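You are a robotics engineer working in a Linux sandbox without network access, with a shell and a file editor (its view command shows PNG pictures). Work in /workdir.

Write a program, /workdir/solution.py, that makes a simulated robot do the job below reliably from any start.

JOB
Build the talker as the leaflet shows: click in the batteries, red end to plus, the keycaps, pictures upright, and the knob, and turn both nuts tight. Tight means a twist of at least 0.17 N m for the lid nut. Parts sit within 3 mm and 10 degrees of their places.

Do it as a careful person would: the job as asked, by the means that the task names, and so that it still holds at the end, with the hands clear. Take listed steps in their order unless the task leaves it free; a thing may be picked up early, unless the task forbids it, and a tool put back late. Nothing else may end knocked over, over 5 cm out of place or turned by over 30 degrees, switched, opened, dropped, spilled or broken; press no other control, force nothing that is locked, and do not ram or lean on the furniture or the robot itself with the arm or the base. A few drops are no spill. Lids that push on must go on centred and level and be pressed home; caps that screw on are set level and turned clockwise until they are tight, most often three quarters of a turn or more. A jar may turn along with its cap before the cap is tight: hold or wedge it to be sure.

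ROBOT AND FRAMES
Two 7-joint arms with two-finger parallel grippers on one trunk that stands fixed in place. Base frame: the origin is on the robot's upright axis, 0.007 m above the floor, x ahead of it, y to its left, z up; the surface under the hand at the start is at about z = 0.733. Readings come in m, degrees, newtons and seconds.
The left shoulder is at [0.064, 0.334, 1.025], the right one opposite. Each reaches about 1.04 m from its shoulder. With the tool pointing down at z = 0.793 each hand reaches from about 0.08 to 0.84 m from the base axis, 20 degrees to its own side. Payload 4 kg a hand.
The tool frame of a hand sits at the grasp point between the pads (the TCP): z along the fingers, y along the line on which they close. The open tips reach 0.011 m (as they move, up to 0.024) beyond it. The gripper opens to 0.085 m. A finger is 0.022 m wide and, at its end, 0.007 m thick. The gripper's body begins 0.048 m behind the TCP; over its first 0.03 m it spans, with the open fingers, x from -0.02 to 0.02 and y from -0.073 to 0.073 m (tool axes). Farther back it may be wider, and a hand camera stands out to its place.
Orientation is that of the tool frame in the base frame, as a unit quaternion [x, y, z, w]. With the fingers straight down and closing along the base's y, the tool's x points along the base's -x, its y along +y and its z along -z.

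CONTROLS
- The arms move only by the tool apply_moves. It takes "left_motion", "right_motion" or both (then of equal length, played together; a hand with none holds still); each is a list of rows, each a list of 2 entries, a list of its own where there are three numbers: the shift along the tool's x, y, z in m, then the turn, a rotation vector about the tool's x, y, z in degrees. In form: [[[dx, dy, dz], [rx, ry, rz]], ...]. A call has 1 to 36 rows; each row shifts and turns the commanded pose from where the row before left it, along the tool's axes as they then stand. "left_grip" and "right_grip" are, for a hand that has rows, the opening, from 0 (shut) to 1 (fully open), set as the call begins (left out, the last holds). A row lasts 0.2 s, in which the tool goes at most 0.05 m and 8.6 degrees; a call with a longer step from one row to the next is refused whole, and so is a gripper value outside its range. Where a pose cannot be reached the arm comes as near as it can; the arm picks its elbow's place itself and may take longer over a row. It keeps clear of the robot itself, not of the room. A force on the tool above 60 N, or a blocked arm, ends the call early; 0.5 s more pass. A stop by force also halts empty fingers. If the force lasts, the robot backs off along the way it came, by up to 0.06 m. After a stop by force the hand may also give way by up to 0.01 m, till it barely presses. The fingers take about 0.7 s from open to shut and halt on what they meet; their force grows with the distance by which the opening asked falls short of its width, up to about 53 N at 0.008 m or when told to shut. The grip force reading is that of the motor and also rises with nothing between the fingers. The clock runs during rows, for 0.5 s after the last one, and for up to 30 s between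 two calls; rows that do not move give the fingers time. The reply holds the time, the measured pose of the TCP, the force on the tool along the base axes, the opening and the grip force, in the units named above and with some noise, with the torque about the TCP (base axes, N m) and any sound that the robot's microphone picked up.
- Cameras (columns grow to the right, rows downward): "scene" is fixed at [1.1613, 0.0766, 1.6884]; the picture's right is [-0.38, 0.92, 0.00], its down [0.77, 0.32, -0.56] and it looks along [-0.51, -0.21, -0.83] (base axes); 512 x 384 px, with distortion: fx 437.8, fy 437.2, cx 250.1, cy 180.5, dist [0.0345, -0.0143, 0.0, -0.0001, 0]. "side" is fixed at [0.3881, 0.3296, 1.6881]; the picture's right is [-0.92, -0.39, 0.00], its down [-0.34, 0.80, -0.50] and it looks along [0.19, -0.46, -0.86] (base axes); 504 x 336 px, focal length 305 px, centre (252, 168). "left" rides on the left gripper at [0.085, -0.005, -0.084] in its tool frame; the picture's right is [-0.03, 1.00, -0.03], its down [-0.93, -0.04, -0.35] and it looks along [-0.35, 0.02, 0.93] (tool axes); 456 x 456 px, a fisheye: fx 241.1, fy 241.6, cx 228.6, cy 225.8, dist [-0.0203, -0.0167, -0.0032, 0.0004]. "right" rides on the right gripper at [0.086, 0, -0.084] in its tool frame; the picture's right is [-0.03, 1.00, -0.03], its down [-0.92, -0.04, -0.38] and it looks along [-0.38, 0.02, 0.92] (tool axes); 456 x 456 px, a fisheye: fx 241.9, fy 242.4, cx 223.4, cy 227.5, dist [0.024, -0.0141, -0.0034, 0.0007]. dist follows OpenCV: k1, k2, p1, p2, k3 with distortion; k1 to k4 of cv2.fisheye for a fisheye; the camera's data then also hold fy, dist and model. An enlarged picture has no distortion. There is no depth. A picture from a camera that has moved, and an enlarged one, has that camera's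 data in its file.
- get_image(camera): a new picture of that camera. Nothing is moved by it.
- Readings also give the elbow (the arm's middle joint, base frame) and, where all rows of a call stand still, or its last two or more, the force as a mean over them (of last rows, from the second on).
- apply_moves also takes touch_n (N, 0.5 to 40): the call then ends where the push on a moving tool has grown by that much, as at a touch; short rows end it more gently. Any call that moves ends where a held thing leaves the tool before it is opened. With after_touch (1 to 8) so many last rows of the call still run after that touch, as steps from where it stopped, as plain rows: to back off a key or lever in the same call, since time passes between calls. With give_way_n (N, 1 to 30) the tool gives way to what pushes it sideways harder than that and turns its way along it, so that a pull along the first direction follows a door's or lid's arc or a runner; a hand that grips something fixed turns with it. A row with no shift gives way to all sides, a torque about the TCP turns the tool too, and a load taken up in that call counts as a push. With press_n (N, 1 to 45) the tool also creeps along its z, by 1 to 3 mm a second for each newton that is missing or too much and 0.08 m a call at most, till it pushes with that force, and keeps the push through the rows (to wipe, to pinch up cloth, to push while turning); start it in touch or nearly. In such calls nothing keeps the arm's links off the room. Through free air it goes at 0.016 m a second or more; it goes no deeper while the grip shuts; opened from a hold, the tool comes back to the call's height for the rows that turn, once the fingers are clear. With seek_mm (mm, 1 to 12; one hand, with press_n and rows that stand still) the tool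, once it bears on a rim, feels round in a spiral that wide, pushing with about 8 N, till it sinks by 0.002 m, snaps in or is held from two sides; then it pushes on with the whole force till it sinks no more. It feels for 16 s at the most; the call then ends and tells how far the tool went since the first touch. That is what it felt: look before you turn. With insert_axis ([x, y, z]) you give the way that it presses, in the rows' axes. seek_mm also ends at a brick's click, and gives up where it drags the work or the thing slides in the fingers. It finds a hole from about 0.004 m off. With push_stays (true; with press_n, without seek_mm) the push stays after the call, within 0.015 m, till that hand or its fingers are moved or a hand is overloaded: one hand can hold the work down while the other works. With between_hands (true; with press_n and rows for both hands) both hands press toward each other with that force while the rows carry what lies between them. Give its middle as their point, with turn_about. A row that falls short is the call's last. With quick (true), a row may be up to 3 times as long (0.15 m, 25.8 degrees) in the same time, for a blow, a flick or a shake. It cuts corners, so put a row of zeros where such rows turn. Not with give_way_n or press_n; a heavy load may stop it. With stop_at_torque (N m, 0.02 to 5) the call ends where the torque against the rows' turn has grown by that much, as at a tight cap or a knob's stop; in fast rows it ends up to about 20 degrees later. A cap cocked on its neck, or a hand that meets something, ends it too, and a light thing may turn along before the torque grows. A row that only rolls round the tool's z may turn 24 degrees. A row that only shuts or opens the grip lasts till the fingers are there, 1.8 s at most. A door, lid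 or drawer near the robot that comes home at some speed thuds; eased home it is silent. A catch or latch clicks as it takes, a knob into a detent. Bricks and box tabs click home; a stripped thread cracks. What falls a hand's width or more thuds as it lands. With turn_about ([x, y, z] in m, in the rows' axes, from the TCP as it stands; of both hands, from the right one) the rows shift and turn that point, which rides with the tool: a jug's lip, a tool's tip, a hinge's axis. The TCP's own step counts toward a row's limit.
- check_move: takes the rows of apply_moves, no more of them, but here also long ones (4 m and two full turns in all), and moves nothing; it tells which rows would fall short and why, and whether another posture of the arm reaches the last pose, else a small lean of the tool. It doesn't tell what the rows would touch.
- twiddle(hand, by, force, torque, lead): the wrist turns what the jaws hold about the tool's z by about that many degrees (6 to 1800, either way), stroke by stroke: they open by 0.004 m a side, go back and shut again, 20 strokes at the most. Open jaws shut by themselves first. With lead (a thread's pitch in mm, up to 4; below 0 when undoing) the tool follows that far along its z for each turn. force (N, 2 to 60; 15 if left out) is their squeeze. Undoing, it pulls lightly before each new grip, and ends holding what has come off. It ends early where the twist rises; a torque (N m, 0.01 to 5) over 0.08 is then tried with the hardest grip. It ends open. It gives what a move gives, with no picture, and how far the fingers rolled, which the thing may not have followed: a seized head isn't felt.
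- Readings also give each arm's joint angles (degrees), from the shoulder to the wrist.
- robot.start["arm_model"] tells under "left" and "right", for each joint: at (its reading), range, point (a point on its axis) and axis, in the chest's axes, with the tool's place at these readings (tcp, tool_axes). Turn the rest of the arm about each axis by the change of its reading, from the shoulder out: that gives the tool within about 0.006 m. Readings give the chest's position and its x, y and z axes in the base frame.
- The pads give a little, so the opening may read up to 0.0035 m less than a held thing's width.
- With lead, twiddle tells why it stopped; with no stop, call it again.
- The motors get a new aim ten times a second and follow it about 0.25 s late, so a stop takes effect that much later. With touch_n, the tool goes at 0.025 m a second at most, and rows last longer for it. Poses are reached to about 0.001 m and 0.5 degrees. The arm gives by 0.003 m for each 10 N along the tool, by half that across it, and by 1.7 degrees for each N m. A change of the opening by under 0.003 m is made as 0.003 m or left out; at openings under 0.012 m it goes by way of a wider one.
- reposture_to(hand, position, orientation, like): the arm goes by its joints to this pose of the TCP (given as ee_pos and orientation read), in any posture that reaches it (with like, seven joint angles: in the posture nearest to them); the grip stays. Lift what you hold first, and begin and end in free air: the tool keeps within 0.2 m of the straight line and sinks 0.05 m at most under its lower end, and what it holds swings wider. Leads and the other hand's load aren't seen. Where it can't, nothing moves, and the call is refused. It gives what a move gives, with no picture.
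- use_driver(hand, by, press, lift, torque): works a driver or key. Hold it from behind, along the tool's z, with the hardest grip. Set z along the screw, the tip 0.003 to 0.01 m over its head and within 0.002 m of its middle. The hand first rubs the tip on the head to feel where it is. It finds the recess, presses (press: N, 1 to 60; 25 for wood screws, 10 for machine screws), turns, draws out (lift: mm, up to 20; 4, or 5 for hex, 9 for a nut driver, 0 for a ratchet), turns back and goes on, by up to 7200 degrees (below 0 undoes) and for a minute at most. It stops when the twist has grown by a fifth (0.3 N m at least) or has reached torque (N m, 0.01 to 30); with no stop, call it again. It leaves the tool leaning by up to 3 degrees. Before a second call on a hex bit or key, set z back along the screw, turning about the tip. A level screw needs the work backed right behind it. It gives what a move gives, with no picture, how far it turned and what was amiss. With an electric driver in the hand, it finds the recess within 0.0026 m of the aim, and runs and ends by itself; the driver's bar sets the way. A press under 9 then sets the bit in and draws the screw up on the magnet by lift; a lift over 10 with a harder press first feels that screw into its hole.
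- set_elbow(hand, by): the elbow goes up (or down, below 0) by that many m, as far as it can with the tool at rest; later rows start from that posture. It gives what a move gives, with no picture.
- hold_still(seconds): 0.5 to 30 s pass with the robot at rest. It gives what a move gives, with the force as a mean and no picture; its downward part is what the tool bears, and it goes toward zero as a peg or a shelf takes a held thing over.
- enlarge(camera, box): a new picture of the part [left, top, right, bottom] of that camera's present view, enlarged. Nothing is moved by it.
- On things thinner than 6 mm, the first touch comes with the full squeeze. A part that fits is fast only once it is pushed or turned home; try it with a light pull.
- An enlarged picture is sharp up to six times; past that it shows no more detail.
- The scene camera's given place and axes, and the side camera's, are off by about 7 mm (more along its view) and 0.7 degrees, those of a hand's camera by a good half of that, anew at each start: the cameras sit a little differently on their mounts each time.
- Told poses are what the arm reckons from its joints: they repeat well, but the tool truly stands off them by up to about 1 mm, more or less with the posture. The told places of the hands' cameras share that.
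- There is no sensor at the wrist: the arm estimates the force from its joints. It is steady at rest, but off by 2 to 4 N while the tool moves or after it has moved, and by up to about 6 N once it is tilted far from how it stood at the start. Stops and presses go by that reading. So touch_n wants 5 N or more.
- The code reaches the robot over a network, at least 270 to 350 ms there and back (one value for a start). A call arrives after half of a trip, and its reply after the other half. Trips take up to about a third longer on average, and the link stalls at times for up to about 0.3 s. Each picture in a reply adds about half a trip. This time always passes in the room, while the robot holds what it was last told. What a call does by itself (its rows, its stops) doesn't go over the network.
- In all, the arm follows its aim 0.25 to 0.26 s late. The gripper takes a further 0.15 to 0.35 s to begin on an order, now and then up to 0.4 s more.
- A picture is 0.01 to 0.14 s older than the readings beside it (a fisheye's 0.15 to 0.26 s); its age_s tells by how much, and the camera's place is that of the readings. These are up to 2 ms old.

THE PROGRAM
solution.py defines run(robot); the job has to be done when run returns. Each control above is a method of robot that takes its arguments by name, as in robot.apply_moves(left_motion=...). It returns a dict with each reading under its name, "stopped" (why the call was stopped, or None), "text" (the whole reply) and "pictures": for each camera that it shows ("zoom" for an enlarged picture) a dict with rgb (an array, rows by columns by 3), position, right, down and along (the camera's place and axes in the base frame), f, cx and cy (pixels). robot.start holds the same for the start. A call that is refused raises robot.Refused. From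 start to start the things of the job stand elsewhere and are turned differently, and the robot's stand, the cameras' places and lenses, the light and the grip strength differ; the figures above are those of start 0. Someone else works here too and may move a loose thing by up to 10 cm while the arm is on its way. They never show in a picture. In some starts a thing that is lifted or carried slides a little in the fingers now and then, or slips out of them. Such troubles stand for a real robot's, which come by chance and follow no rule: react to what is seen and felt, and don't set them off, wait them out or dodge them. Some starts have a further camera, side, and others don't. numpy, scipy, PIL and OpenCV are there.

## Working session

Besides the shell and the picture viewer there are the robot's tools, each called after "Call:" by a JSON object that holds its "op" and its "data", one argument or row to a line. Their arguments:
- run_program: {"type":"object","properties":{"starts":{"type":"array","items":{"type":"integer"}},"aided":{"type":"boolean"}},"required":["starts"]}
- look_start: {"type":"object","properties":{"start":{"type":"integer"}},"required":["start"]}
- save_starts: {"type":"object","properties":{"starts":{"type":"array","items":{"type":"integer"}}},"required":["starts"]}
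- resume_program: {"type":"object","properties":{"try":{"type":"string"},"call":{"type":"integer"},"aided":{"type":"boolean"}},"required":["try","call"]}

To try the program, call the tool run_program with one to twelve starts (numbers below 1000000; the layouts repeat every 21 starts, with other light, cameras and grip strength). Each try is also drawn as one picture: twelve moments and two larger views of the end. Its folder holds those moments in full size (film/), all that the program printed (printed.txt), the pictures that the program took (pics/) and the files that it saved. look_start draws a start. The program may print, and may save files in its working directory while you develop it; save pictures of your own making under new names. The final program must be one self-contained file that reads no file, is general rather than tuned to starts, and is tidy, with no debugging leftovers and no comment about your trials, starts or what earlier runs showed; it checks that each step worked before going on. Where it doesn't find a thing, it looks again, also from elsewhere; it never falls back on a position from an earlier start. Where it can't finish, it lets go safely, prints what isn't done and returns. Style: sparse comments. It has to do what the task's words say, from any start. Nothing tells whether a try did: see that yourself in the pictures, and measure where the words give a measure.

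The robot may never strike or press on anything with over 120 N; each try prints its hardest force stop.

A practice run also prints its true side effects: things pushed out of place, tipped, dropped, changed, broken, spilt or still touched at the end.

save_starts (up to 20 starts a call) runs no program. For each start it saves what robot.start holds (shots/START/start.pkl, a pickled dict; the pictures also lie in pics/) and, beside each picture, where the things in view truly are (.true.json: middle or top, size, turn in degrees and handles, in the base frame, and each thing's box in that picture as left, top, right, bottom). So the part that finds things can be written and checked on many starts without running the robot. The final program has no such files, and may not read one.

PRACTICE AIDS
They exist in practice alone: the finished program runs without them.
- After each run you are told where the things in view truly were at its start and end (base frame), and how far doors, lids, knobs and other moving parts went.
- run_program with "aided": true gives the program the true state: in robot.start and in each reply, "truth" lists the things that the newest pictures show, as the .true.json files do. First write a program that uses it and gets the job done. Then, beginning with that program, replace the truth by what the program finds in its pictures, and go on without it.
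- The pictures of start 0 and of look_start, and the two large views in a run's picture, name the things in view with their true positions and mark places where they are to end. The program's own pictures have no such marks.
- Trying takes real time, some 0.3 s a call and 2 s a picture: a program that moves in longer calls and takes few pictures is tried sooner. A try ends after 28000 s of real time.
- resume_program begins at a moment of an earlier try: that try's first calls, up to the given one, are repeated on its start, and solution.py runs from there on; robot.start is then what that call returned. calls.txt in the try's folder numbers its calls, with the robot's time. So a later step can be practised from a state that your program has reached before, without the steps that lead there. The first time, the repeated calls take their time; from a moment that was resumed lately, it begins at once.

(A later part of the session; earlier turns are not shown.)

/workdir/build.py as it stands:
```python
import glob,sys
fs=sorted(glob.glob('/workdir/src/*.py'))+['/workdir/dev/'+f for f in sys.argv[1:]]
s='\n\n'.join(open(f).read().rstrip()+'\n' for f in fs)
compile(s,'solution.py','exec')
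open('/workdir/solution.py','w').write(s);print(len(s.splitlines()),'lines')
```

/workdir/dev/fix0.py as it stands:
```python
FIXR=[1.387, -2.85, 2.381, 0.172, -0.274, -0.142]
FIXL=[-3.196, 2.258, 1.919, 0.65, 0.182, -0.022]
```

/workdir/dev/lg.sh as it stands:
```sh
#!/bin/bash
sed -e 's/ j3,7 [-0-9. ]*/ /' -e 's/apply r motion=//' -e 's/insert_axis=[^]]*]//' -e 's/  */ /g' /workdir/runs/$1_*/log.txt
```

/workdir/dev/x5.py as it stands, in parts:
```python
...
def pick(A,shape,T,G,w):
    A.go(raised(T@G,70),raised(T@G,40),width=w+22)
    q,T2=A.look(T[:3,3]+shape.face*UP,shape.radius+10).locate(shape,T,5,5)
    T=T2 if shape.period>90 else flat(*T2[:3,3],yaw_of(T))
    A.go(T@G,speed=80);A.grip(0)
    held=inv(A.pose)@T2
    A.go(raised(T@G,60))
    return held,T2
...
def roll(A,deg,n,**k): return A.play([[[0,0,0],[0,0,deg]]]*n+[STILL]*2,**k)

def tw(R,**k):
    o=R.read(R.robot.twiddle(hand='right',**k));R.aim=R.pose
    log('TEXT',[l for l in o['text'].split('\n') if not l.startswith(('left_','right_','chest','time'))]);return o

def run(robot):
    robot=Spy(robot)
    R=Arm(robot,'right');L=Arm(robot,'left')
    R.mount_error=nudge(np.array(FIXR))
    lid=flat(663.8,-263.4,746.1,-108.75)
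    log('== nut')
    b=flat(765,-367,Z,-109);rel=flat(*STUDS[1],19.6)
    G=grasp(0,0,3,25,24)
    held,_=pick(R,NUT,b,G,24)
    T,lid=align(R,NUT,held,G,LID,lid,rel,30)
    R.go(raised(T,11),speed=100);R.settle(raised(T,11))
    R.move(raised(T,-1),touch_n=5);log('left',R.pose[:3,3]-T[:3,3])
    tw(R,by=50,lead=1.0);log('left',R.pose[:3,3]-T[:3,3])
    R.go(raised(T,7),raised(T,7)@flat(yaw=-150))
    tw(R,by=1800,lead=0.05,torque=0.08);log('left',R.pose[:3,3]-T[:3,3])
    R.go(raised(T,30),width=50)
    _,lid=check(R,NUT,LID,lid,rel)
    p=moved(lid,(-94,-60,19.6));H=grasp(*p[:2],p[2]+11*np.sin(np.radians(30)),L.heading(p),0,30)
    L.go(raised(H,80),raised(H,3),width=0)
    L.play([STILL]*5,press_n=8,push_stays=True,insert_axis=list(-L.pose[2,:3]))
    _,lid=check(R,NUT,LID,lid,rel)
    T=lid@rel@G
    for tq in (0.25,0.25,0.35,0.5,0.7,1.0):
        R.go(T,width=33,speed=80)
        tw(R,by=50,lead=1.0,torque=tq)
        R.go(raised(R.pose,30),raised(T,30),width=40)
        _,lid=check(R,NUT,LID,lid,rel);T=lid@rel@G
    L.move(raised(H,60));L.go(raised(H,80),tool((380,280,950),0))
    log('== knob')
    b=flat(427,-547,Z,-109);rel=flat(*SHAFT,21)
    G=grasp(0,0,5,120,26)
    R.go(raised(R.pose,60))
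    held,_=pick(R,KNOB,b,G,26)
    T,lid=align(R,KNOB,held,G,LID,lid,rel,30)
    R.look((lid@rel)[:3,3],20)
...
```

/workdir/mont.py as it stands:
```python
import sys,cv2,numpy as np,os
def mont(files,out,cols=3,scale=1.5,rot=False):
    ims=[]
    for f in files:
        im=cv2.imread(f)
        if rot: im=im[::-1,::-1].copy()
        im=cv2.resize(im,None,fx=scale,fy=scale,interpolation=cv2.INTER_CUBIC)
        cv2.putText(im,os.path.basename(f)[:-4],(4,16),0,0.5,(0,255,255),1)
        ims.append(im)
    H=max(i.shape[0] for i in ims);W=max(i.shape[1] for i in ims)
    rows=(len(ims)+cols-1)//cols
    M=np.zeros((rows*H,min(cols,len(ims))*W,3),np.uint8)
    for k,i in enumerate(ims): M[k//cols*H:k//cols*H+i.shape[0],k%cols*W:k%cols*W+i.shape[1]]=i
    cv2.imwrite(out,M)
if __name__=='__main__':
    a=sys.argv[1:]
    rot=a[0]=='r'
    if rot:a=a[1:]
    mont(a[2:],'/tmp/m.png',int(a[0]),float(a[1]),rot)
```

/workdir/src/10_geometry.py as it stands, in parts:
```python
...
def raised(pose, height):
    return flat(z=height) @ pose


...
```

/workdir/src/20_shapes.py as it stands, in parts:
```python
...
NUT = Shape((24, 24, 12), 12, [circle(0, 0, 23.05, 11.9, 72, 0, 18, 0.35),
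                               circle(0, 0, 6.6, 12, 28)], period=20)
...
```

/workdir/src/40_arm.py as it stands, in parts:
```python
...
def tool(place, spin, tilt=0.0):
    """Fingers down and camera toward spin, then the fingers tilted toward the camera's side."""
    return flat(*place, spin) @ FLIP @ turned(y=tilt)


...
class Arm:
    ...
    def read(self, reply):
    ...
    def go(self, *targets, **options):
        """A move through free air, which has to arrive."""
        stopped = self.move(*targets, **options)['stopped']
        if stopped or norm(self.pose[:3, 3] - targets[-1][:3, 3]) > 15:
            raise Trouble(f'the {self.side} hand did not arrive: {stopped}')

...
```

Call:
{"op": "resume_program", "data": {
  "try": "015_start0",
  "call": 274,
  "aided": true
}}

```text
start 0: the program crashed; ended at 708 s after 16 calls; force stops 0; side effects: none; picture: runs/016_start0/film.png
truly, at the start (base frame, m): talker case middle [0.677, -0.195, 0.755], turned -108.0 degrees; speaker middle [0.821, -0.253, 0.744], turned 25.0 degrees; switch board middle [0.802, -0.57, 0.743], turned 164.0 degrees; talker lid middle [0.757, 0.046, 0.752], turned -113.0 degrees; battery middle [0.472, -0.594, 0.74], turned -32.0 degrees; battery middle [0.44, -0.451, 0.74], turned -73.0 degrees; more keycap middle [0.595, -0.458, 0.741], turned 34.0 degrees; drink keycap middle [0.601, -0.643, 0.741], turned -3.0 degrees; eat keycap middle [0.622, 0.123, 0.741], turned -138.0 degrees; yes keycap middle [0.567, -0.557, 0.741], turned 134.0 degrees; no keycap middle [0.531, -0.074, 0.741], turned -60.0 degrees; help keycap middle [0.613, 0.295, 0.741], turned 82.0 degrees; lid nut middle [0.521, -0.163, 0.739], turned -37.0 degrees; lid nut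 middle [0.765, -0.367, 0.739], turned 1.0 degrees; volume knob middle [0.427, -0.547, 0.742], turned -79.0 degrees; battery rest middle [0.49, -0.366, 0.737], turned -86.0 degrees
truly, at the end (base frame, m): talker case middle [0.663, -0.265, 0.755], turned -110.0 degrees; talker lid middle [0.663, -0.266, 0.765], turned -110.0 degrees; more keycap middle [0.677, -0.213, 0.766], turned -108.0 degrees; drink keycap middle [0.658, -0.264, 0.765], turned -110.0 degrees; eat keycap middle [0.64, -0.315, 0.765], turned -110.0 degrees; yes keycap middle [0.629, -0.196, 0.765], turned -110.0 degrees; no keycap middle [0.611, -0.247, 0.765], turned -110.0 degrees; help keycap middle [0.593, -0.298, 0.765], turned -110.0 degrees; lid nut middle [0.684, -0.173, 0.772], turned -36.0 degrees; lid nut middle [0.62, -0.35, 0.773], turned 50.0 degrees; volume knob middle [0.427, -0.547, 0.742], turned -79.0 degrees; battery rest middle [0.49, -0.366, 0.737], turned -86.0 degrees; leaflet middle [0.974, -0.285, 0.866], turned -99.0 degrees
Traceback (most recent call last):
  File "solution.py", line 728, in run
    R.go(raised(T,30),width=50)
    ~~~~^^^^^^^^^^^^^^^^^^^^^^^
  File "solution.py", line 581, in go
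    raise Trouble(f'the {self.side} hand did not arrive: {stopped}')
<run_path>.Trouble: the right hand did not arrive: None
```

```bash
cd /workdir && bash dev/lg.sh 016 | cut -c1-330 | grep -v '^TEXT' | sed -e 's/ M \[[^]]*\]//'
```

```text
== nut
3 615.5 24 grip=0.541 [764.20 -367.70 801.00 yaw -84.32 tilt 0.26] F [-0.2, 0.2, 0.0] w 46.5 0.1 
 fit1 NUT q=0.80 [764.83 -366.06 731.98 yaw -99.64 tilt 0.00] d [-0.83 -0.47 -1.32 0. -0. 9.36]
5 617.6 4 [764.20 -367.00 759.60 yaw -84.32 tilt 0.26] F [-0.5, -0.4, -1.6] w 46.5 0.1 
6 619.3 1 grip=0.0 [764.30 -366.70 759.90 yaw -84.32 tilt 0.26] F [-0.4, -0.3, -1.4] w 24.0 52.6 
7 620.8 3 [765.00 -366.50 819.80 yaw -84.32 tilt 0.26] F [-1.6, -0.7, -1.7] w 24.0 52.6 
8 622.7 4 [621.60 -348.80 823.40 yaw -83.84 tilt 0.26] F [-0.3, -0.3, -1.7] w 24.0 53.2 
 fit2 NUT q=0.77 [622.05 -348.35 795.58 yaw -99.09 tilt 0.84] d [ 0.03 0. 0.11 -0.06 -0.48 0.06]
 fit3 LID q=0.94 [663.90 -263.35 746.64 yaw -108.73 tilt 0.01] d [-0.08 0.08 0.54 0. 0.01 0.02]
goal [621.90 -348.98 794.05 yaw -83.84 tilt 0.26]
11 625.2 2 [622.00 -348.60 805.20 yaw -83.84 tilt 0.16] F [-1.3, -0.2, -0.8] w 24.0 52.9 
12 626.7 apply r touch_n=5 motion=2 [622.80 -348.30 796.50 yaw -83.84 tilt 0.36] F [-0.3, -0.3, 4.0] w 24.0 53.2 
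left [0.9 0.68 2.45]
13 633.0 twidd r by=50 lead=1.0 [622.10 -348.70 793.50 yaw -133.95 tilt 0.26] F [-0.9, 1.0, -1.3] w 35.1 0.0 {'fingers rolled': 50.0, 'strokes': 1} 
left [ 0.2 0.28 -0.55]
14 638.8 25 [621.80 -349.00 800.70 yaw 66.01 tilt 0.47] F [-1.7, 0.2, -0.7] w 35.1 0.2 
15 705.1 twidd r by=1800 lead=0.05 torque=0.08 [621.20 -349.80 799.50 yaw 165.29 tilt 0.51] F [-1.2, 0.0, -1.4] w 35.7 0.1 {'fingers rolled': 980.0, 'strokes': 6} 
left [-0.7 -0.82 5.45]
16 707.8 31 grip=0.588 [620.90 -349.30 802.90 yaw 135.23 tilt 0.51] F [-1.5, 1.3, -0.8] w 50.7 0.0 {'right hand out of reach, approached as far as the arm can': 'row 5 (row 5: joint 7 at its end (1 is at the shoulder); short by 0.001 m and 8.0 degrees)'} 
```

```bash
cd /workdir && grep -h -E "twidd|^(4|14|16|20|25|30) " runs/015_start0/log.txt runs/016_start0/log.txt | sed -e 's/ F .* j3,7/ j3,7/' | cut -c1-220; grep -n "twiddle" runs/016_start0/calls.txt | tail -3
```

```text
4 415.8 apply r motion=4 [520.10 -163.50 759.00 yaw 95.91 tilt 0.16] j3,7 -17.9 58.3  
5 422.4 twidd r by=50 [520.60 -164.00 759.40 yaw 45.64 tilt 0.23] j3,7 -5.3 21.2 {'fingers rolled': 50.0, 'strokes': 1} 
6 430.7 twidd r by=100 [519.40 -164.40 759.60 yaw -53.90 tilt 0.26] j3,7 19.3 -54.3 {'fingers rolled': 100.0, 'strokes': 2} 
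7 450.4 twidd r by=200 [520.30 -163.80 759.90 yaw -74.15 tilt 0.32] j3,7 23.6 -71.0 {'fingers rolled': 200.0, 'strokes': 3} 
16 465.5 apply r motion=2 [682.30 -171.30 803.40 yaw 95.59 tilt 0.16] j3,7 -21.1 70.7  
19 474.2 twidd r by=50 lead=1.25 [681.90 -170.50 795.50 yaw 45.65 tilt 0.26] j3,7 -10.2 26.3 {'fingers rolled': 50.0, 'strokes': 1} 
20 476.4 apply r motion=7 [683.00 -170.30 799.30 yaw 95.84 tilt 0.36] j3,7 -20.8 71.0  
21 517.8 twidd r by=540 lead=0.3 torque=0.25 [682.90 -168.60 798.20 yaw -83.84 tilt 0.47] j3,7 18.4 -89.1 {'fingers rolled': 540.0, 'strokes': 4} 
25 526.4 apply r motion=2 grip=0.388 [682.00 -171.40 799.00 yaw 95.68 tilt 0.16] j3,7 -20.3 71.0  
26 562.9 twidd r by=540 lead=0.3 torque=0.25 [682.00 -167.50 798.10 yaw -84.48 tilt 0.73] j3,7 18.9 -89.8 {'fingers rolled': 540.0, 'strokes': 4} 
30 570.8 apply r motion=2 grip=0.388 [682.40 -170.90 799.30 yaw 95.51 tilt 0.32] j3,7 -19.6 71.0  
31 601.0 twidd r by=540 lead=0.3 torque=0.25 [682.40 -169.90 798.10 yaw 19.11 tilt 0.46] j3,7 -3.2 2.7 {'stopped': 'the twist at the wrist rose to the torque asked for', 'fingers rolled': 299.0, 'strokes': 4} 
13 633.0 twidd r by=50 lead=1.0 [622.10 -348.70 793.50 yaw -133.95 tilt 0.26] j3,7 27.0 -113.2 {'fingers rolled': 50.0, 'strokes': 1} 
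14 638.8 apply r motion=25 [621.80 -349.00 800.70 yaw 66.01 tilt 0.47] j3,7 -22.7 51.8  
15 705.1 twidd r by=1800 lead=0.05 torque=0.08 [621.20 -349.80 799.50 yaw 165.29 tilt 0.51] j3,7 45.9 -163.3 {'fingers rolled': 980.0, 'strokes': 6} 
16 707.8 apply r motion=31 grip=0.588 [620.90 -349.30 802.90 yaw 135.23 tilt 0.51] j3,7 100.0 -175.2 {'right hand out of reach, approached as far as the arm can': 'row 5 (row 5: joint 7 at its end (1 is at the shoulder);
269:269 601.0 s twiddle
287:287 633.0 s twiddle
289:289 705.1 s twiddle
```

```bash
cd /workdir && python3 - <<'E'
s=open('dev/x5.py').read()
a=s.index("    held,_=pick(R,NUT");b=s.index("    R.go(raised(T,30),width=50)")
s=s[:a]+'''    T=tool((621.9,-349,794.05),66)
    roll(R,-260/12,12);R.aim=R.pose
    for i in range(4):
        R.go(raised(T,7))
        if tw(R,by=150,lead=0.05,torque=0.08)['stopped']: break
'''+s[b:]
open('dev/x6.py','w').write(s)
E
python3 build.py dbg.py fix0.py x6.py
```

```text
750 lines
```

Call:
{"op": "resume_program", "data": {
  "try": "016_start0",
  "call": 289,
  "aided": true
}}

```text
start 0: the program crashed; ended at 723 s after 10 calls; force stops 0; side effects: talker lid is still touched; picture: runs/017_start0/film.png
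truly, at the start (base frame, m): talker case middle [0.677, -0.195, 0.755], turned -108.0 degrees; speaker middle [0.821, -0.253, 0.744], turned 25.0 degrees; switch board middle [0.802, -0.57, 0.743], turned 164.0 degrees; talker lid middle [0.757, 0.046, 0.752], turned -113.0 degrees; battery middle [0.472, -0.594, 0.74], turned -32.0 degrees; battery middle [0.44, -0.451, 0.74], turned -73.0 degrees; more keycap middle [0.595, -0.458, 0.741], turned 34.0 degrees; drink keycap middle [0.601, -0.643, 0.741], turned -3.0 degrees; eat keycap middle [0.622, 0.123, 0.741], turned -138.0 degrees; yes keycap middle [0.567, -0.557, 0.741], turned 134.0 degrees; no keycap middle [0.531, -0.074, 0.741], turned -60.0 degrees; help keycap middle [0.613, 0.295, 0.741], turned 82.0 degrees; lid nut middle [0.521, -0.163, 0.739], turned -37.0 degrees; lid nut middle [0.765, -0.367, 0.739], turned 1.0 degrees; volume knob middle [0.427, -0.547, 0.742], turned -79.0 degrees; battery rest middle [0.49, -0.366, 0.737], turned -86.0 degrees
truly, at the end (base frame, m): talker case middle [0.664, -0.265, 0.755], turned -110.0 degrees; talker lid middle [0.664, -0.266, 0.765], turned -110.0 degrees; more keycap middle [0.677, -0.213, 0.766], turned -108.0 degrees; drink keycap middle [0.659, -0.264, 0.765], turned -110.0 degrees; eat keycap middle [0.64, -0.315, 0.765], turned -110.0 degrees; yes keycap middle [0.63, -0.197, 0.765], turned -109.0 degrees; no keycap middle [0.611, -0.247, 0.765], turned -110.0 degrees; help keycap middle [0.593, -0.298, 0.765], turned -110.0 degrees; lid nut middle [0.684, -0.173, 0.772], turned -36.0 degrees; lid nut middle [0.621, -0.35, 0.773], turned 50.0 degrees; volume knob middle [0.427, -0.547, 0.742], turned -79.0 degrees; battery rest middle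 [0.49, -0.366, 0.737], turned -86.0 degrees; leaflet middle [0.974, -0.285, 0.866], turned -99.0 degrees
Traceback (most recent call last):
  File "solution.py", line 730, in run
    L.play([STILL]*5,press_n=8,push_stays=True,insert_axis=list(-L.pose[2,:3]))
    ~~~~~~^^^^^^^^^^^^^^^^^^^^^^^^^^^^^^^^^^^^^^^^^^^^^^^^^^^^^^^^^^^^^^^^^^^^^
  File "solution.py", line 557, in play
    reply = self.read(self.robot.apply_moves(**options))
                      ~~~~~~~~~~~~~~~~~~~~~~^^^^^^^^^^^
  File "solution.py", line 661, in f
    opt={a:(len(b) if 'motion' in a else np.round(b,3).tolist()) for a,b in k.items() if a not in('hand','like','position','orientation')}
                                         ~~~~~~~~^^^^^
numpy._core._exceptions._UFuncOutputCastingError: Cannot cast ufunc 'multiply' output from dtype('float64') to dtype('bool') with casting rule 'same_kind'
```

```bash
cd /workdir && bash dev/lg.sh 017 | cut -c1-330 | grep -v '^TEXT' | sed -e 's/ M \[[^]]*\]//'
```

```text
== nut
3 711.0 14 [621.20 -349.60 799.70 yaw 65.41 tilt 0.26] F [-1.0, 0.3, -1.5] w 35.7 0.1 
4 712.3 2 [622.00 -349.20 801.40 yaw 66.17 tilt 0.16] F [-1.1, 0.7, -0.8] w 35.7 0.0 
5 714.6 twidd r by=150 lead=0.05 torque=0.08 [621.30 -349.50 803.40 yaw 66.17 tilt 0.16] F [-0.8, 1.3, -0.6] w 0.0 42.3 {'stopped': 'the grip shut on nothing'} 
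6 715.9 2 grip=0.588 [622.10 -348.50 824.60 yaw 66.17 tilt 0.26] F [-1.2, -0.3, -0.5] w 50.1 0.1 
 fit1 NUT q=0.94 [619.30 -351.35 765.23 yaw -109.77 tilt 0.49] d [ 3.59 -1.87 -0.47 0.33 -0.36 -1.02]
 fit2 LID q=0.82 [663.03 -266.04 746.50 yaw -109.95 tilt 0.01] d [ 2.75 0.12 0.4 0. 0.01 -1.2 ]
REL [ 95.11 -11.99 18.75 0.33 -0.37 0.18]
9 721.0 apply l motion=14 grip=0.0 [629.30 -149.50 796.20 yaw -40.23 tilt 30.21] F [-0.7, 0.2, -1.6] w 0.0 42.3 
```

```bash
cd /workdir && sed -i "s/else np.round(b,3).tolist())/else b if isinstance(b,bool) else np.round(b,3).tolist())/" dev/dbg.py && python3 - <<'E'
s=open('dev/x6.py').read()
a=s.index("    for i in range(4):");b=s.index("    R.go(raised(T,30),width=50)")
s=s[:a]+s[b:]
s=s.replace('''    for tq in (0.25,0.25,0.35,0.5,0.7,1.0):
        R.go(T,width=33,speed=80)
        tw(R,by=50,lead=1.0,torque=tq)
''','''    for tq in (0.25,0.25,0.35,0.5,0.7,1.0):
        for i in range(8):
            R.go(T,width=33,speed=80)
            if tw(R,by=50,lead=1.0,torque=tq)['stopped'] or tq>0.3: break
''')
open('dev/x6.py','w').write(s)
E
python3 build.py dbg.py fix0.py x6.py
```

```text
748 lines
```

Call:
{"op": "resume_program", "data": {
  "try": "016_start0",
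  "call": 289,
  "aided": true
}}

```text
start 0: the program ran to its end; ended at 917 s after 80 calls; force stops 0; side effects: none; picture: runs/018_start0/film.png
truly, at the start (base frame, m): talker case middle [0.677, -0.195, 0.755], turned -108.0 degrees; speaker middle [0.821, -0.253, 0.744], turned 25.0 degrees; switch board middle [0.802, -0.57, 0.743], turned 164.0 degrees; talker lid middle [0.757, 0.046, 0.752], turned -113.0 degrees; battery middle [0.472, -0.594, 0.74], turned -32.0 degrees; battery middle [0.44, -0.451, 0.74], turned -73.0 degrees; more keycap middle [0.595, -0.458, 0.741], turned 34.0 degrees; drink keycap middle [0.601, -0.643, 0.741], turned -3.0 degrees; eat keycap middle [0.622, 0.123, 0.741], turned -138.0 degrees; yes keycap middle [0.567, -0.557, 0.741], turned 134.0 degrees; no keycap middle [0.531, -0.074, 0.741], turned -60.0 degrees; help keycap middle [0.613, 0.295, 0.741], turned 82.0 degrees; lid nut middle [0.521, -0.163, 0.739], turned -37.0 degrees; lid nut middle [0.765, -0.367, 0.739], turned 1.0 degrees; volume knob middle [0.427, -0.547, 0.742], turned -79.0 degrees; battery rest middle [0.49, -0.366, 0.737], turned -86.0 degrees
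truly, at the end (base frame, m): talker case middle [0.661, -0.268, 0.755], turned -112.0 degrees; talker lid middle [0.661, -0.269, 0.765], turned -112.0 degrees; more keycap middle [0.677, -0.217, 0.766], turned -110.0 degrees; drink keycap middle [0.656, -0.267, 0.765], turned -112.0 degrees; eat keycap middle [0.636, -0.317, 0.765], turned -112.0 degrees; yes keycap middle [0.63, -0.198, 0.765], turned -112.0 degrees; no keycap middle [0.61, -0.248, 0.765], turned -112.0 degrees; help keycap middle [0.59, -0.298, 0.765], turned -113.0 degrees; lid nut middle [0.685, -0.177, 0.772], turned -38.0 degrees; lid nut middle [0.615, -0.351, 0.772], turned -23.0 degrees; volume knob middle [0.685, -0.364, 0.775], turned -82.0 degrees; battery rest middle [0.49, -0.366, 0.737], turned -86.0 degrees; leaflet middle [0.974, -0.285, 0.866], turned -99.0 degrees
```

```bash
cd /workdir; bash dev/lg.sh 018 | cut -c1-300 | grep -v '^TEXT' | sed -e 's/ M \[[^]]*\]//'
```

```text
== nut
3 711.0 14 [621.00 -350.00 799.60 yaw 65.66 tilt 0.49] F [-1.0, 0.5, -1.4] w 35.7 0.1 
4 712.7 2 grip=0.588 [621.80 -348.70 824.30 yaw 66.08 tilt 0.26] F [-0.9, 0.4, -0.7] w 50.7 0.0 
 fit1 NUT q=0.92 [618.81 -350.83 765.38 yaw -110.08 tilt 0.43] d [ 3.25 -2.5 -0.32 0.21 -0.38 -1.33]
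 fit2 LID q=0.81 [662.45 -265.64 746.28 yaw -110.03 tilt 0.01] d [ 2.55 -0.56 0.18 0. 0.01 -1.28]
REL [ 94.98 -11.83 19.12 0.21 -0.39 -0.06]
7 717.8 apply l motion=14 grip=0.0 [629.10 -149.40 796.00 yaw -40.21 tilt 30.00] F [-0.9, -0.3, -1.3] w 0.0 42.2 
8 719.6 apply l press_n=8 push_stays=True motion=5 [629.50 -149.60 791.70 yaw -40.05 tilt 30.29] F [-4.4, 2.3, 7.3] w 0.0 43.1 
 fit3 NUT q=0.91 [618.89 -350.90 765.39 yaw -110.08 tilt 0.54] d [ 1.02 0.28 -0.47 0.34 -0.42 -0.06]
 fit4 LID q=0.82 [662.52 -265.71 746.36 yaw -110.03 tilt 0.03] d [ 0.04 0.1 0.08 -0. 0.01 -0. ]
REL [ 94.98 -11.82 19.08 0.34 -0.44 -0.06]
11 725.6 19 grip=0.388 [618.50 -349.80 793.40 yaw -85.38 tilt 0.00] F [-1.2, 0.9, 0.5] w 32.7 0.1 
12 732.2 twidd r by=50 lead=1.0 torque=0.25 [619.20 -349.30 794.10 yaw -135.23 tilt 0.11] F [-0.5, 0.0, -1.2] w 35.1 0.0 {'fingers rolled': 50.0, 'strokes': 1} 
13 734.4 7 grip=0.388 [619.30 -350.10 792.60 yaw -84.89 tilt 0.11] F [-1.0, 0.4, -0.4] w 32.4 0.1 
14 740.8 twidd r by=50 lead=1.0 torque=0.25 [618.70 -349.60 792.90 yaw -134.97 tilt 0.11] F [-1.0, 0.0, -1.0] w 35.1 0.2 {'fingers rolled': 50.0, 'strokes': 1} 
15 743.0 7 grip=0.388 [619.50 -349.90 792.00 yaw -84.81 tilt 0.23] F [-0.2, -0.6, -0.5] w 32.1 0.0 
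16 749.3 twidd r by=50 lead=1.0 torque=0.25 [618.20 -350.20 792.60 yaw -134.87 tilt 0.36] F [-0.7, -0.3, -1.9] w 35.7 0.0 {'fingers rolled': 50.0, 'strokes': 1} 
17 751.5 7 grip=0.388 [618.90 -350.20 793.10 yaw -84.89 tilt 0.00] F [-0.2, -0.1, -1.6] w 32.4 0.1 
18 758.2 twidd r by=50 lead=1.0 torque=0.25 [618.90 -349.80 792.60 yaw -135.08 tilt 0.00] F [-1.3, 0.1, -0.7] w 35.1 0.1 {'fingers rolled': 50.0, 'strokes': 1} 
19 760.5 7 grip=0.388 [619.20 -349.60 793.40 yaw -85.06 tilt 0.16] F [-1.1, 0.5, -1.6] w 32.4 0.1 
20 767.4 twidd r by=50 lead=1.0 torque=0.25 [618.70 -349.50 793.80 yaw -134.97 tilt 0.11] F [-1.0, -0.4, -1.3] w 35.7 0.0 {'fingers rolled': 50.0, 'strokes': 1} 
21 769.7 7 grip=0.388 [620.30 -350.20 793.00 yaw -85.06 tilt 0.16] F [-1.2, -0.4, -1.3] w 32.4 0.1 
22 776.1 twidd r by=50 lead=1.0 torque=0.25 [618.70 -351.10 793.20 yaw -135.08 tilt 0.00] F [-0.8, 0.1, -0.5] w 35.7 0.0 {'fingers rolled': 50.0, 'strokes': 1} 
23 778.3 7 grip=0.388 [619.00 -349.10 792.70 yaw -85.06 tilt 0.16] F [-0.5, 0.3, -0.9] w 32.4 0.0 
24 785.0 twidd r by=50 lead=1.0 torque=0.25 [619.30 -349.20 792.90 yaw -134.97 tilt 0.11] F [-1.0, 1.0, -2.5] w 35.7 0.0 {'fingers rolled': 50.0, 'strokes': 1} 
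25 787.2 7 grip=0.388 [619.10 -350.00 793.20 yaw -85.22 tilt 0.26] F [-1.6, -0.9, -1.4] w 32.4 0.0 
26 793.6 twidd r by=50 lead=1.0 torque=0.25 [618.70 -349.70 793.10 yaw -135.08 tilt 0.26] F [-0.1, 0.4, -2.1] w 35.1 0.0 {'fingers rolled': 50.0, 'strokes': 1} 
27 796.1 8 grip=0.471 [619.10 -350.80 821.90 yaw -85.06 tilt 0.26] F [-0.4, 0.4, -1.6] w 40.5 0.1 
 fit5 NUT q=0.75 [619.00 -351.23 767.81 yaw -110.71 tilt 0.02] d [ 1.24 0.4 1.9 -0.01 -0.05 -0.68]
 fit6 LID q=0.85 [662.78 -266.64 746.56 yaw -110.55 tilt 0.03] d [ 0.79 0.56 0.2 -0. 0. -0.52]
REL [ 94.56 -11.3 21.3 -0.01 -0.05 -0.17]
30 798.8 3 grip=0.388 [619.20 -350.50 792.60 yaw -85.54 tilt 0.26] F [-0.1, 0.6, -0.9] w 33.3 0.0 
31 811.1 twidd r by=50 lead=1.0 torque=0.25 [617.90 -350.40 793.30 yaw -105.69 tilt 0.23] F [-1.3, -0.1, -1.7] w 35.1 0.0 {'stopped': 'the twist at the wrist rose to the torque asked for', 'fingers rolled': 12.0, 'strokes': 2} 
32 813.0 5 grip=0.471 [618.70 -350.60 823.40 yaw -85.54 tilt 0.26] F [-0.8, -0.1, -0.9] w 40.5 0.0 
 fit7 NUT q=0.79 [618.29 -351.42 767.66 yaw -112.41 tilt 0.07] d [ 0.99 0.1 1.54 -0.05 0.02 -1.86]
 fit8 LID q=0.85 [662.36 -267.13 746.66 yaw -110.74 tilt 0.04] d [ 0.6 -0.22 0.1 -0. 0. -0.2 ]
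REL [ 94.43 -11.36 21.06 -0.05 0.02 -1.66]
35 815.7 3 grip=0.388 [617.70 -351.00 793.10 yaw -85.70 tilt 0.26] F [-1.7, 0.4, -0.3] w 33.3 0.1 
36 828.0 twidd r by=50 lead=1.0 torque=0.35 [616.90 -351.10 794.20 yaw -87.89 tilt 0.65] F [-1.2, -0.9, -0.5] w 35.1 0.0 {'stopped': 'the twist at the wrist rose to the torque asked for', 'fingers rolled': 1.0, 'strokes': 2} 
37 829.4 3 grip=0.471 [618.00 -350.50 823.40 yaw -85.54 tilt 0.16] F [-1.0, -0.6, -1.3] w 40.5 0.1 
 fit9 NUT q=0.78 [617.25 -351.57 767.91 yaw -115.59 tilt 0.12] d [ 0.93 -0.28 1.71 -0.11 -0.06 -4.85]
 fit10 LID q=0.86 [662.05 -267.41 746.89 yaw -111.11 tilt 0.04] d [ 0.38 -0.19 0.24 -0. 0. -0.37]
REL [ 94.63 -11.48 21.08 -0.11 -0.06 -4.48]
40 832.1 3 grip=0.388 [617.50 -350.80 793.00 yaw -86.19 tilt 0.11] F [-1.7, 0.1, -0.7] w 33.3 0.0 
41 844.9 twidd r by=50 lead=1.0 torque=0.5 [615.50 -351.30 793.90 yaw -90.97 tilt 0.26] F [-2.0, 0.4, -1.6] w 35.7 0.1 {'stopped': 'the twist at the wrist rose to the torque asked for', 'fingers rolled': 1.0, 'strokes': 2} 
42 846.3 3 grip=0.471 [617.80 -350.70 823.40 yaw -86.27 tilt 0.23] F [-0.7, -0.4, -1.4] w 40.8 0.0 
 fit11 NUT q=0.76 [616.34 -351.50 767.80 yaw -100.97 tilt 0.06] d [ 0.9 -0.36 1.37 -0.06 -0.07 10.14]
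 fit12 LID q=0.88 [661.28 -267.97 746.97 yaw -111.53 tilt 0.04] d [ 0.79 -0.52 0.08 -0. 0. -0.42]
REL [ 94.19 -11.15 20.9 -0.05 -0.07 10.56]
45 849.1 3 grip=0.388 [615.80 -351.50 793.70 yaw -86.76 tilt 0.11] F [-0.4, -0.6, -0.1] w 32.7 0.1 
46 861.3 twidd r by=50 lead=1.0 torque=0.7 [614.90 -351.00 794.80 yaw -93.56 tilt 0.26] F [-1.0, 0.2, -1.8] w 35.1 0.0 {'stopped': 'the twist at the wrist rose to the torque asked for', 'fingers rolled': 1.0, 'strokes': 2} 
47 862.7 3 grip=0.471 [615.70 -351.10 823.80 yaw -86.60 tilt 0.26] F [-2.3, 0.0, -0.8] w 40.5 0.0 
 fit13 NUT q=0.75 [615.18 -351.67 767.85 yaw -101.08 tilt 0.22] d [ 0.76 -0.16 1.35 -0.19 -0.15 10.45]
 fit14 LID q=0.85 [660.86 -268.28 747.06 yaw -111.81 tilt 0.05] d [ 0.44 -0.27 0.09 -0. 0. -0.28]
REL [ 94.38 -11.43 20.87 -0.19 -0.16 10.73]
50 865.4 3 grip=0.388 [614.40 -351.20 793.10 yaw -86.68 tilt 0.26] F [-0.3, -0.2, -1.5] w 33.3 0.0 
51 873.5 twidd r by=50 lead=1.0 torque=1.0 [612.80 -351.60 793.30 yaw -136.93 tilt 0.16] F [-1.8, 0.8, -1.0] w 35.7 0.1 {'fingers rolled': 50.0, 'strokes': 1} 
52 875.9 8 grip=0.471 [614.60 -350.80 823.60 yaw -86.68 tilt 0.16] F [-1.1, -0.1, -1.0] w 40.8 0.1 
 fit15 NUT q=0.76 [613.39 -351.64 767.84 yaw -103.36 tilt 0.18] d [ 1.02 -1.1 1.26 -0.05 -0.22 8.45]
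 fit16 LID q=0.85 [659.85 -268.60 746.89 yaw -112.40 tilt 0.05] d [ 0.67 -0.82 -0.17 -0. 0. -0.59]
REL [ 94.46 -11.31 21.04 -0.05 -0.22 9.04]
55 878.6 apply l motion=3 [628.50 -149.10 844.10 yaw -40.32 tilt 29.68] F [-0.4, -1.5, -2.5] w 0.0 42.5 
56 882.2 apply l motion=13 [378.60 279.30 949.30 yaw 0.23 tilt 0.16] F [1.0, 0.7, -2.0] w 0.0 41.7 
== knob
57 883.7 3 [614.90 -350.10 884.30 yaw -86.68 tilt 0.16] F [-0.5, -0.2, -1.7] w 40.8 0.0 
58 887.4 14 grip=0.565 [427.20 -546.60 802.90 yaw 10.91 tilt 0.23] F [-0.9, -0.8, -0.6] w 48.3 0.1 
 fit17 KNOB q=0.67 [426.10 -546.52 732.96 yaw -109.13 tilt 0.00] d [-0.16 -1. -0.34 0. 0. -0.13]
60 889.6 4 [425.70 -546.30 762.60 yaw 10.78 tilt 0.26] F [-0.9, 0.0, -0.9] w 48.3 0.0 
61 891.8 1 grip=0.0 [426.00 -546.40 762.20 yaw 10.78 tilt 0.16] F [-0.9, -0.2, -1.0] w 25.5 53.1 
62 893.3 3 [426.40 -546.90 822.50 yaw 10.78 tilt 0.26] F [-1.2, -0.5, -2.1] w 25.5 52.8 
63 895.7 8 [682.40 -363.40 826.90 yaw 7.91 tilt 0.23] F [-1.8, -0.1, -1.1] w 25.5 53.1 
 fit18 KNOB q=0.69 [683.34 -363.20 797.86 yaw -112.24 tilt 0.28] d [-0.43 0.68 0.19 -0.23 -0.39 -0.24]
 fit19 LID q=0.80 [660.22 -268.25 746.67 yaw -112.32 tilt 0.05] d [-0.47 0.21 -0.22 -0.02 -0.01 0.08]
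goal [682.56 -364.50 796.62 yaw 7.91 tilt 0.23]
67 898.6 2 [682.30 -364.00 809.80 yaw 7.91 tilt 0.23] F [-1.3, -0.1, -2.5] w 25.5 53.3 
68 899.6 1 [682.40 -364.00 809.90 yaw 7.91 tilt 0.23] F [-1.3, -0.2, -2.5] w 25.5 53.0 
69 900.7 1 [682.40 -364.00 809.90 yaw 7.91 tilt 0.23] F [-1.3, -0.2, -2.3] w 25.5 52.4 
70 901.8 1 [682.40 -364.00 809.90 yaw 7.91 tilt 0.23] F [-1.4, -0.3, -2.4] w 25.5 52.9 
71 903.4 apply r touch_n=5 motion=2 [682.90 -364.50 797.20 yaw 7.91 tilt 0.23] F [-1.3, 1.7, -1.2] w 25.5 52.7 {'stopped': "stopped in row 2 (right hand): the force on the tool changed by as much as was asked; the commanded pose now lies on the row's line, as far along as the 
left [ 0.34 -0. 0.58]
72 905.4 apply r press_n=10 motion=6 [683.20 -364.40 797.00 yaw 7.91 tilt 0.26] F [-4.3, 2.1, 9.6] w 25.5 52.6 
left [0.64 0.1 0.38]
73 907.5 apply r press_n=20 motion=6 [682.80 -364.00 796.10 yaw 7.91 tilt 0.11] F [-7.9, 2.6, 18.7] w 25.5 52.8 {'heard': 'snap'} 
left [ 0.24 0.5 -0.52]
74 909.5 apply r press_n=30 motion=6 [683.00 -364.00 796.10 yaw 7.91 tilt 0.34] F [-12.3, 2.4, 29.7] w 25.5 53.3 
left [ 0.44 0.5 -0.52]
75 911.5 apply r press_n=40 motion=6 [683.40 -364.20 796.10 yaw 8.02 tilt 0.46] F [-16.5, 2.4, 39.8] w 25.5 53.0 
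left [ 0.84 0.3 -0.52]
76 913.8 1 grip=0.412 [683.50 -364.20 796.10 yaw 8.02 tilt 0.46] F [-0.6, 1.3, -1.8] w 35.1 0.0 
77 915.0 2 [682.00 -364.20 812.50 yaw 8.02 tilt 0.36] F [-1.3, 0.8, -1.6] w 35.1 0.0 
78 916.2 2 grip=0.824 [682.60 -365.00 842.00 yaw 7.45 tilt 0.26] F [-1.4, -0.6, -1.6] w 70.5 0.0 
 fit20 KNOB q=0.63 [684.25 -363.65 767.19 yaw -112.15 tilt 0.83] d [-0.89 0.45 -0.39 -0.59 0.52 0.17]
 fit21 LID q=0.76 [661.07 -268.74 746.56 yaw -112.07 tilt 0.05] d [ 0.14 0.97 -0.1 -0.01 -0.01 0.25]
REL [79.23 57.14 20.7 -0.58 0.53 -0.08]
```

```bash
cd /workdir && f=$(grep -l '"position": \[1.16' runs/013_start0/pics/*zoom.json | sed 's/json/png/'); echo $f; python3 mont.py 2 1 $f && echo ok
```

```text
runs/013_start0/pics/075_zoom.png runs/013_start0/pics/128_zoom.png
ok
```

View /tmp/m.png

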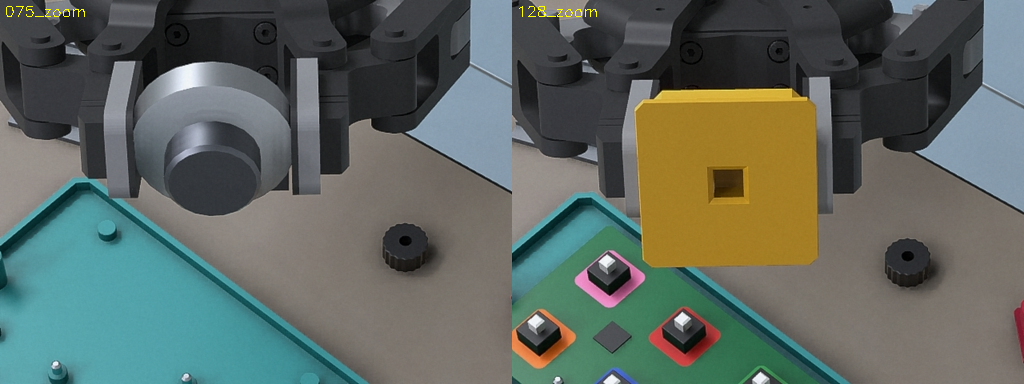

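```bash
cd /workdir && cat dev/maps.py dev/maps2.py; ls shots; python3 - <<'E'
import json,glob
for f in glob.glob('shots/0/pics/*scene*.true.json'): print(open(f).read()[:900])
E
```

```text
from load import *
import json
def things(s):
    th={}
    for f in glob.glob(f'/workdir/shots/{s}/pics/*.true.json'):
        for t in json.load(open(f))['things']:
            th[(t['name'],tuple(t['centre']))]=t
    return list(th.values())
if __name__=='__main__':
  ims=[]
  k=0.32
  def P(x,y): return (int((800-y)*k),int((1100-x)*k))
  for s in range(21):
    th=things(s)
    if not th: continue
    im=np.full((int(780*k),int(1600*k),3),255,np.uint8)
    for y in(330,-330):
        cv2.circle(im,P(60,y),int(715*k),(0,160,0),1);cv2.circle(im,P(60,y),int(860*k),(200,200,0),1)
    o=''
    for t in th:
        T=flat(t['centre'][0]*1e3,t['centre'][1]*1e3,0,t['yaw']);w,d=np.array(t['size'][:2])*500
        pts=moved(T,[(-w,-d,0),(w,-d,0),(w,d,0),(-w,d,0)])
        col={'talker case':(0,160,160),'talker lid':(130,130,130),'switch board':(0,120,0),'battery rest':(255,0,255),'battery':(255,0,0)}.get(t['name'],(0,0,255) if 'keycap' in t['name'] else (0,0,0))
        cv2.polylines(im,[np.array([P(*p[:2]) for p in pts])],True,col,1,cv2.LINE_AA)
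        if t['name']=='talker case':
            for q in STUDS+SLOTS+[RING,SHAFT]:
                p=moved(T,[(*q,0)])[0];cv2.circle(im,P(*p[:2]),2,(0,0,0),-1)
                o+='%4.0f/%4.0f '%(np.hypot(p[0]-60,p[1]-330),np.hypot(p[0]-60,p[1]+330))
    print(s,o,' far:',[(t['name'][:9],int(min(np.hypot(t['centre'][0]*1e3-60,abs(t['centre'][1]*1e3)-330),9999))) for t in th if np.hypot(t['centre'][0]*1e3-60,abs(t['centre'][1]*1e3)-330)>710])
    cv2.putText(im,str(s),(4,16),0,.6,(0,0,0),1);im[-1]=0;im[:,-1]=0
    ims.append(im)
  sheet(ims,3)
from load import *
import sys
def projp(c,P):
    T=camera_pose(c);X=(P-T[:3,3])@T[:3,:3];k=c.get('dist')
    if c.get('model')=='fisheye':
        r=np.hypot(X[...,0],X[...,1])+1e-9;th=np.arctan2(r,X[...,2]);s=th*(1+k[0]*th**2+k[1]*th**4+k[2]*th**6+k[3]*th**8)/r
    else:
        r2=(X[...,0]**2+X[...,1]**2)/X[...,2]**2;s=1/X[...,2]
        if k is not None: s=s*(1+k[0]*r2+k[1]*r2*r2)
    return np.stack([c['cx']+c['f']*s*X[...,0],c['cy']+c.get('fy',c['f'])*s*X[...,1]],-1).astype(np.float32)-.5
k=0.25
v,u=np.mgrid[:int(1100*k),:int(2000*k)]
P=np.dstack([1300-v/k,1000-u/k,0*u+740.])
def Q(x,y): return (int((1000-y)*k),int((1300-x)*k))
ims=[]
for s in range(int(sys.argv[1]),int(sys.argv[2])):
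    d=pickle.load(open(f'/workdir/shots/{s}/start.pkl','rb'))['pictures']
    a,b=[cv2.remap(d[n]['rgb'],projp(d[n],P),None,cv2.INTER_LINEAR) for n in('scene','side')]
    im=np.where(b.sum(2,keepdims=True)>0,b,a) if len(sys.argv)>3 else np.where(a.sum(2,keepdims=True)>0,a,b)
    for x in range(200,1300,200): cv2.line(im,Q(x,1000),Q(x,-1000),(255,255,0) if x!=1000 else (255,0,0),1)
    for y in range(-800,1000,200): cv2.line(im,Q(200,y),Q(1300,y),(255,255,0) if y else (255,0,0),1)
    cv2.putText(im,str(s),(4,16),0,.6,(255,0,255),2);ims.append(im)
sheet(ims,3)
0
1
10
11
12
13
14
15
16
17
18
19
2
20
21
22
23
3
4
42
5
6
7
8
9
{"time_s": 0.0, "things": [{"name": "talker case", "centre": [0.677, -0.195, 0.755], "size": [0.216, 0.18, 0.043], "yaw": -108.0, "tilt": 0, "foot_top_z": [0.733, 0.776], "box": [163, 161, 273, 257]}, {"name": "speaker", "centre": [0.821, -0.253, 0.744], "size": [0.038, 0.038, 0.021], "yaw": 25.0, "tilt": 0, "foot_top_z": [0.733, 0.754], "box": [161, 237, 178, 253]}, {"name": "switch board", "centre": [0.802, -0.57, 0.743], "size": [0.16, 0.1, 0.019], "yaw": 164.0, "tilt": 0, "foot_top_z": [0.733, 0.752], "box": [24, 166, 101, 221]}, {"name": "talker lid", "centre": [0.757, 0.046, 0.752], "size": [0.216, 0.18, 0.038], "yaw": -113.0, "tilt": 0, "foot_top_z": [0.733, 0.771], "box": [240, 215, 361, 333]}, {"name": "battery", "centre": [0.472, -0.594, 0.74], "size": [0.05, 0.014, 0.014], "yaw": -32.0, "tilt": 0, "foot_top_z": [0.733, 0.747], "box": [116, 98, 133, 109]}, {"name": "battery", "
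```

```bash
cd /workdir/dev && python3 maps.py | cut -c1-250 && cp /tmp/m.png /tmp/m1.png && python3 maps2.py 0 12 && echo ok
```

```text
0  768/ 674  840/ 579  855/ 695  875/ 669  839/ 722  896/ 649   far: [('speaker', 764), ('switch bo', 779), ('talker li', 752)]
1  748/ 784  613/ 601  745/ 705  708/ 650  782/ 757  676/ 600   far: [('talker li', 710), ('battery', 856), ('more keyc', 815), ('help keyc', 825)]
4  717/ 724  834/ 677  812/ 769  845/ 756  784/ 784  877/ 748   far: [('switch bo', 817), ('talker li', 710), ('battery', 804), ('drink key', 719), ('eat keyca', 748)]
5  656/ 758  767/ 698  751/ 797  782/ 781  725/ 816  812/ 769   far: [('talker ca', 717), ('switch bo', 752), ('talker li', 711), ('battery', 742)]
6  714/ 678  819/ 611  808/ 714  837/ 695  783/ 734  866/ 683   far: [('speaker', 817), ('talker li', 785), ('more keyc', 723), ('lid nut', 722)]
8  722/ 792  774/ 680  803/ 804  818/ 773  793/ 836  834/ 748   far: [('talker ca', 741), ('switch bo', 868)]
9  637/ 862  673/ 736  713/ 866  723/ 831  708/ 901  735/ 801   far: [('switch bo', 852), ('volume kn', 761)]
10  648/ 815  749/ 751  741/ 853  769/ 835  717/ 872  797/ 822   far: [('speaker', 727), ('switch bo', 711), ('talker li', 713), ('drink key', 845)]
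11  706/ 727  806/ 657  799/ 762  827/ 742  776/ 783  854/ 728   far: [('speaker', 803), ('switch bo', 714), ('talker li', 807)]
12  689/ 748  753/ 638  774/ 761  791/ 731  761/ 792  811/ 706   far: [('switch bo', 864), ('battery', 735), ('lid nut', 713)]
13  813/ 671  878/ 575  898/ 692  916/ 666  884/ 719  935/ 645   far: [('talker li', 758), ('battery', 742), ('lid nut', 711)]
14  763/ 690  858/ 620  855/ 724  882/ 705  833/ 745  908/ 692   far: [('switch bo', 793), ('more keyc', 728), ('lid nut', 750)]
15  679/ 830  492/ 713  622/ 733  567/ 695  673/ 770  518/ 663   far: [('switch bo', 761), ('battery', 773), ('eat keyca', 763), ('lid nut', 781)]
16  732/ 643  865/ 616  829/ 696  866/ 689  796/ 707  902/ 686   far: [('switch bo', 814), ('talker li', 763), ('drink key', 764), ('lid nut', 713)]
17  621/ 856  726/ 802  714/ 899  743/ 884  690/ 916  772/ 873   far: [('speaker', 845), ('switch bo', 834), ('lid nut', 795)]
18  823/ 718  864/ 603  902/ 728  913/ 697  894/ 760  927/ 671   far: [('speaker', 744), ('switch bo', 779), ('talker li', 751)]
19  861/ 853  689/ 685  828/ 763  779/ 712  875/ 812  735/ 665   far: [('talker ca', 762), ('switch bo', 793)]
20  898/ 847  718/ 689  856/ 755  804/ 706  905/ 802  757/ 662   far: [('talker ca', 760), ('switch bo', 750), ('talker li', 710)]
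ok
```

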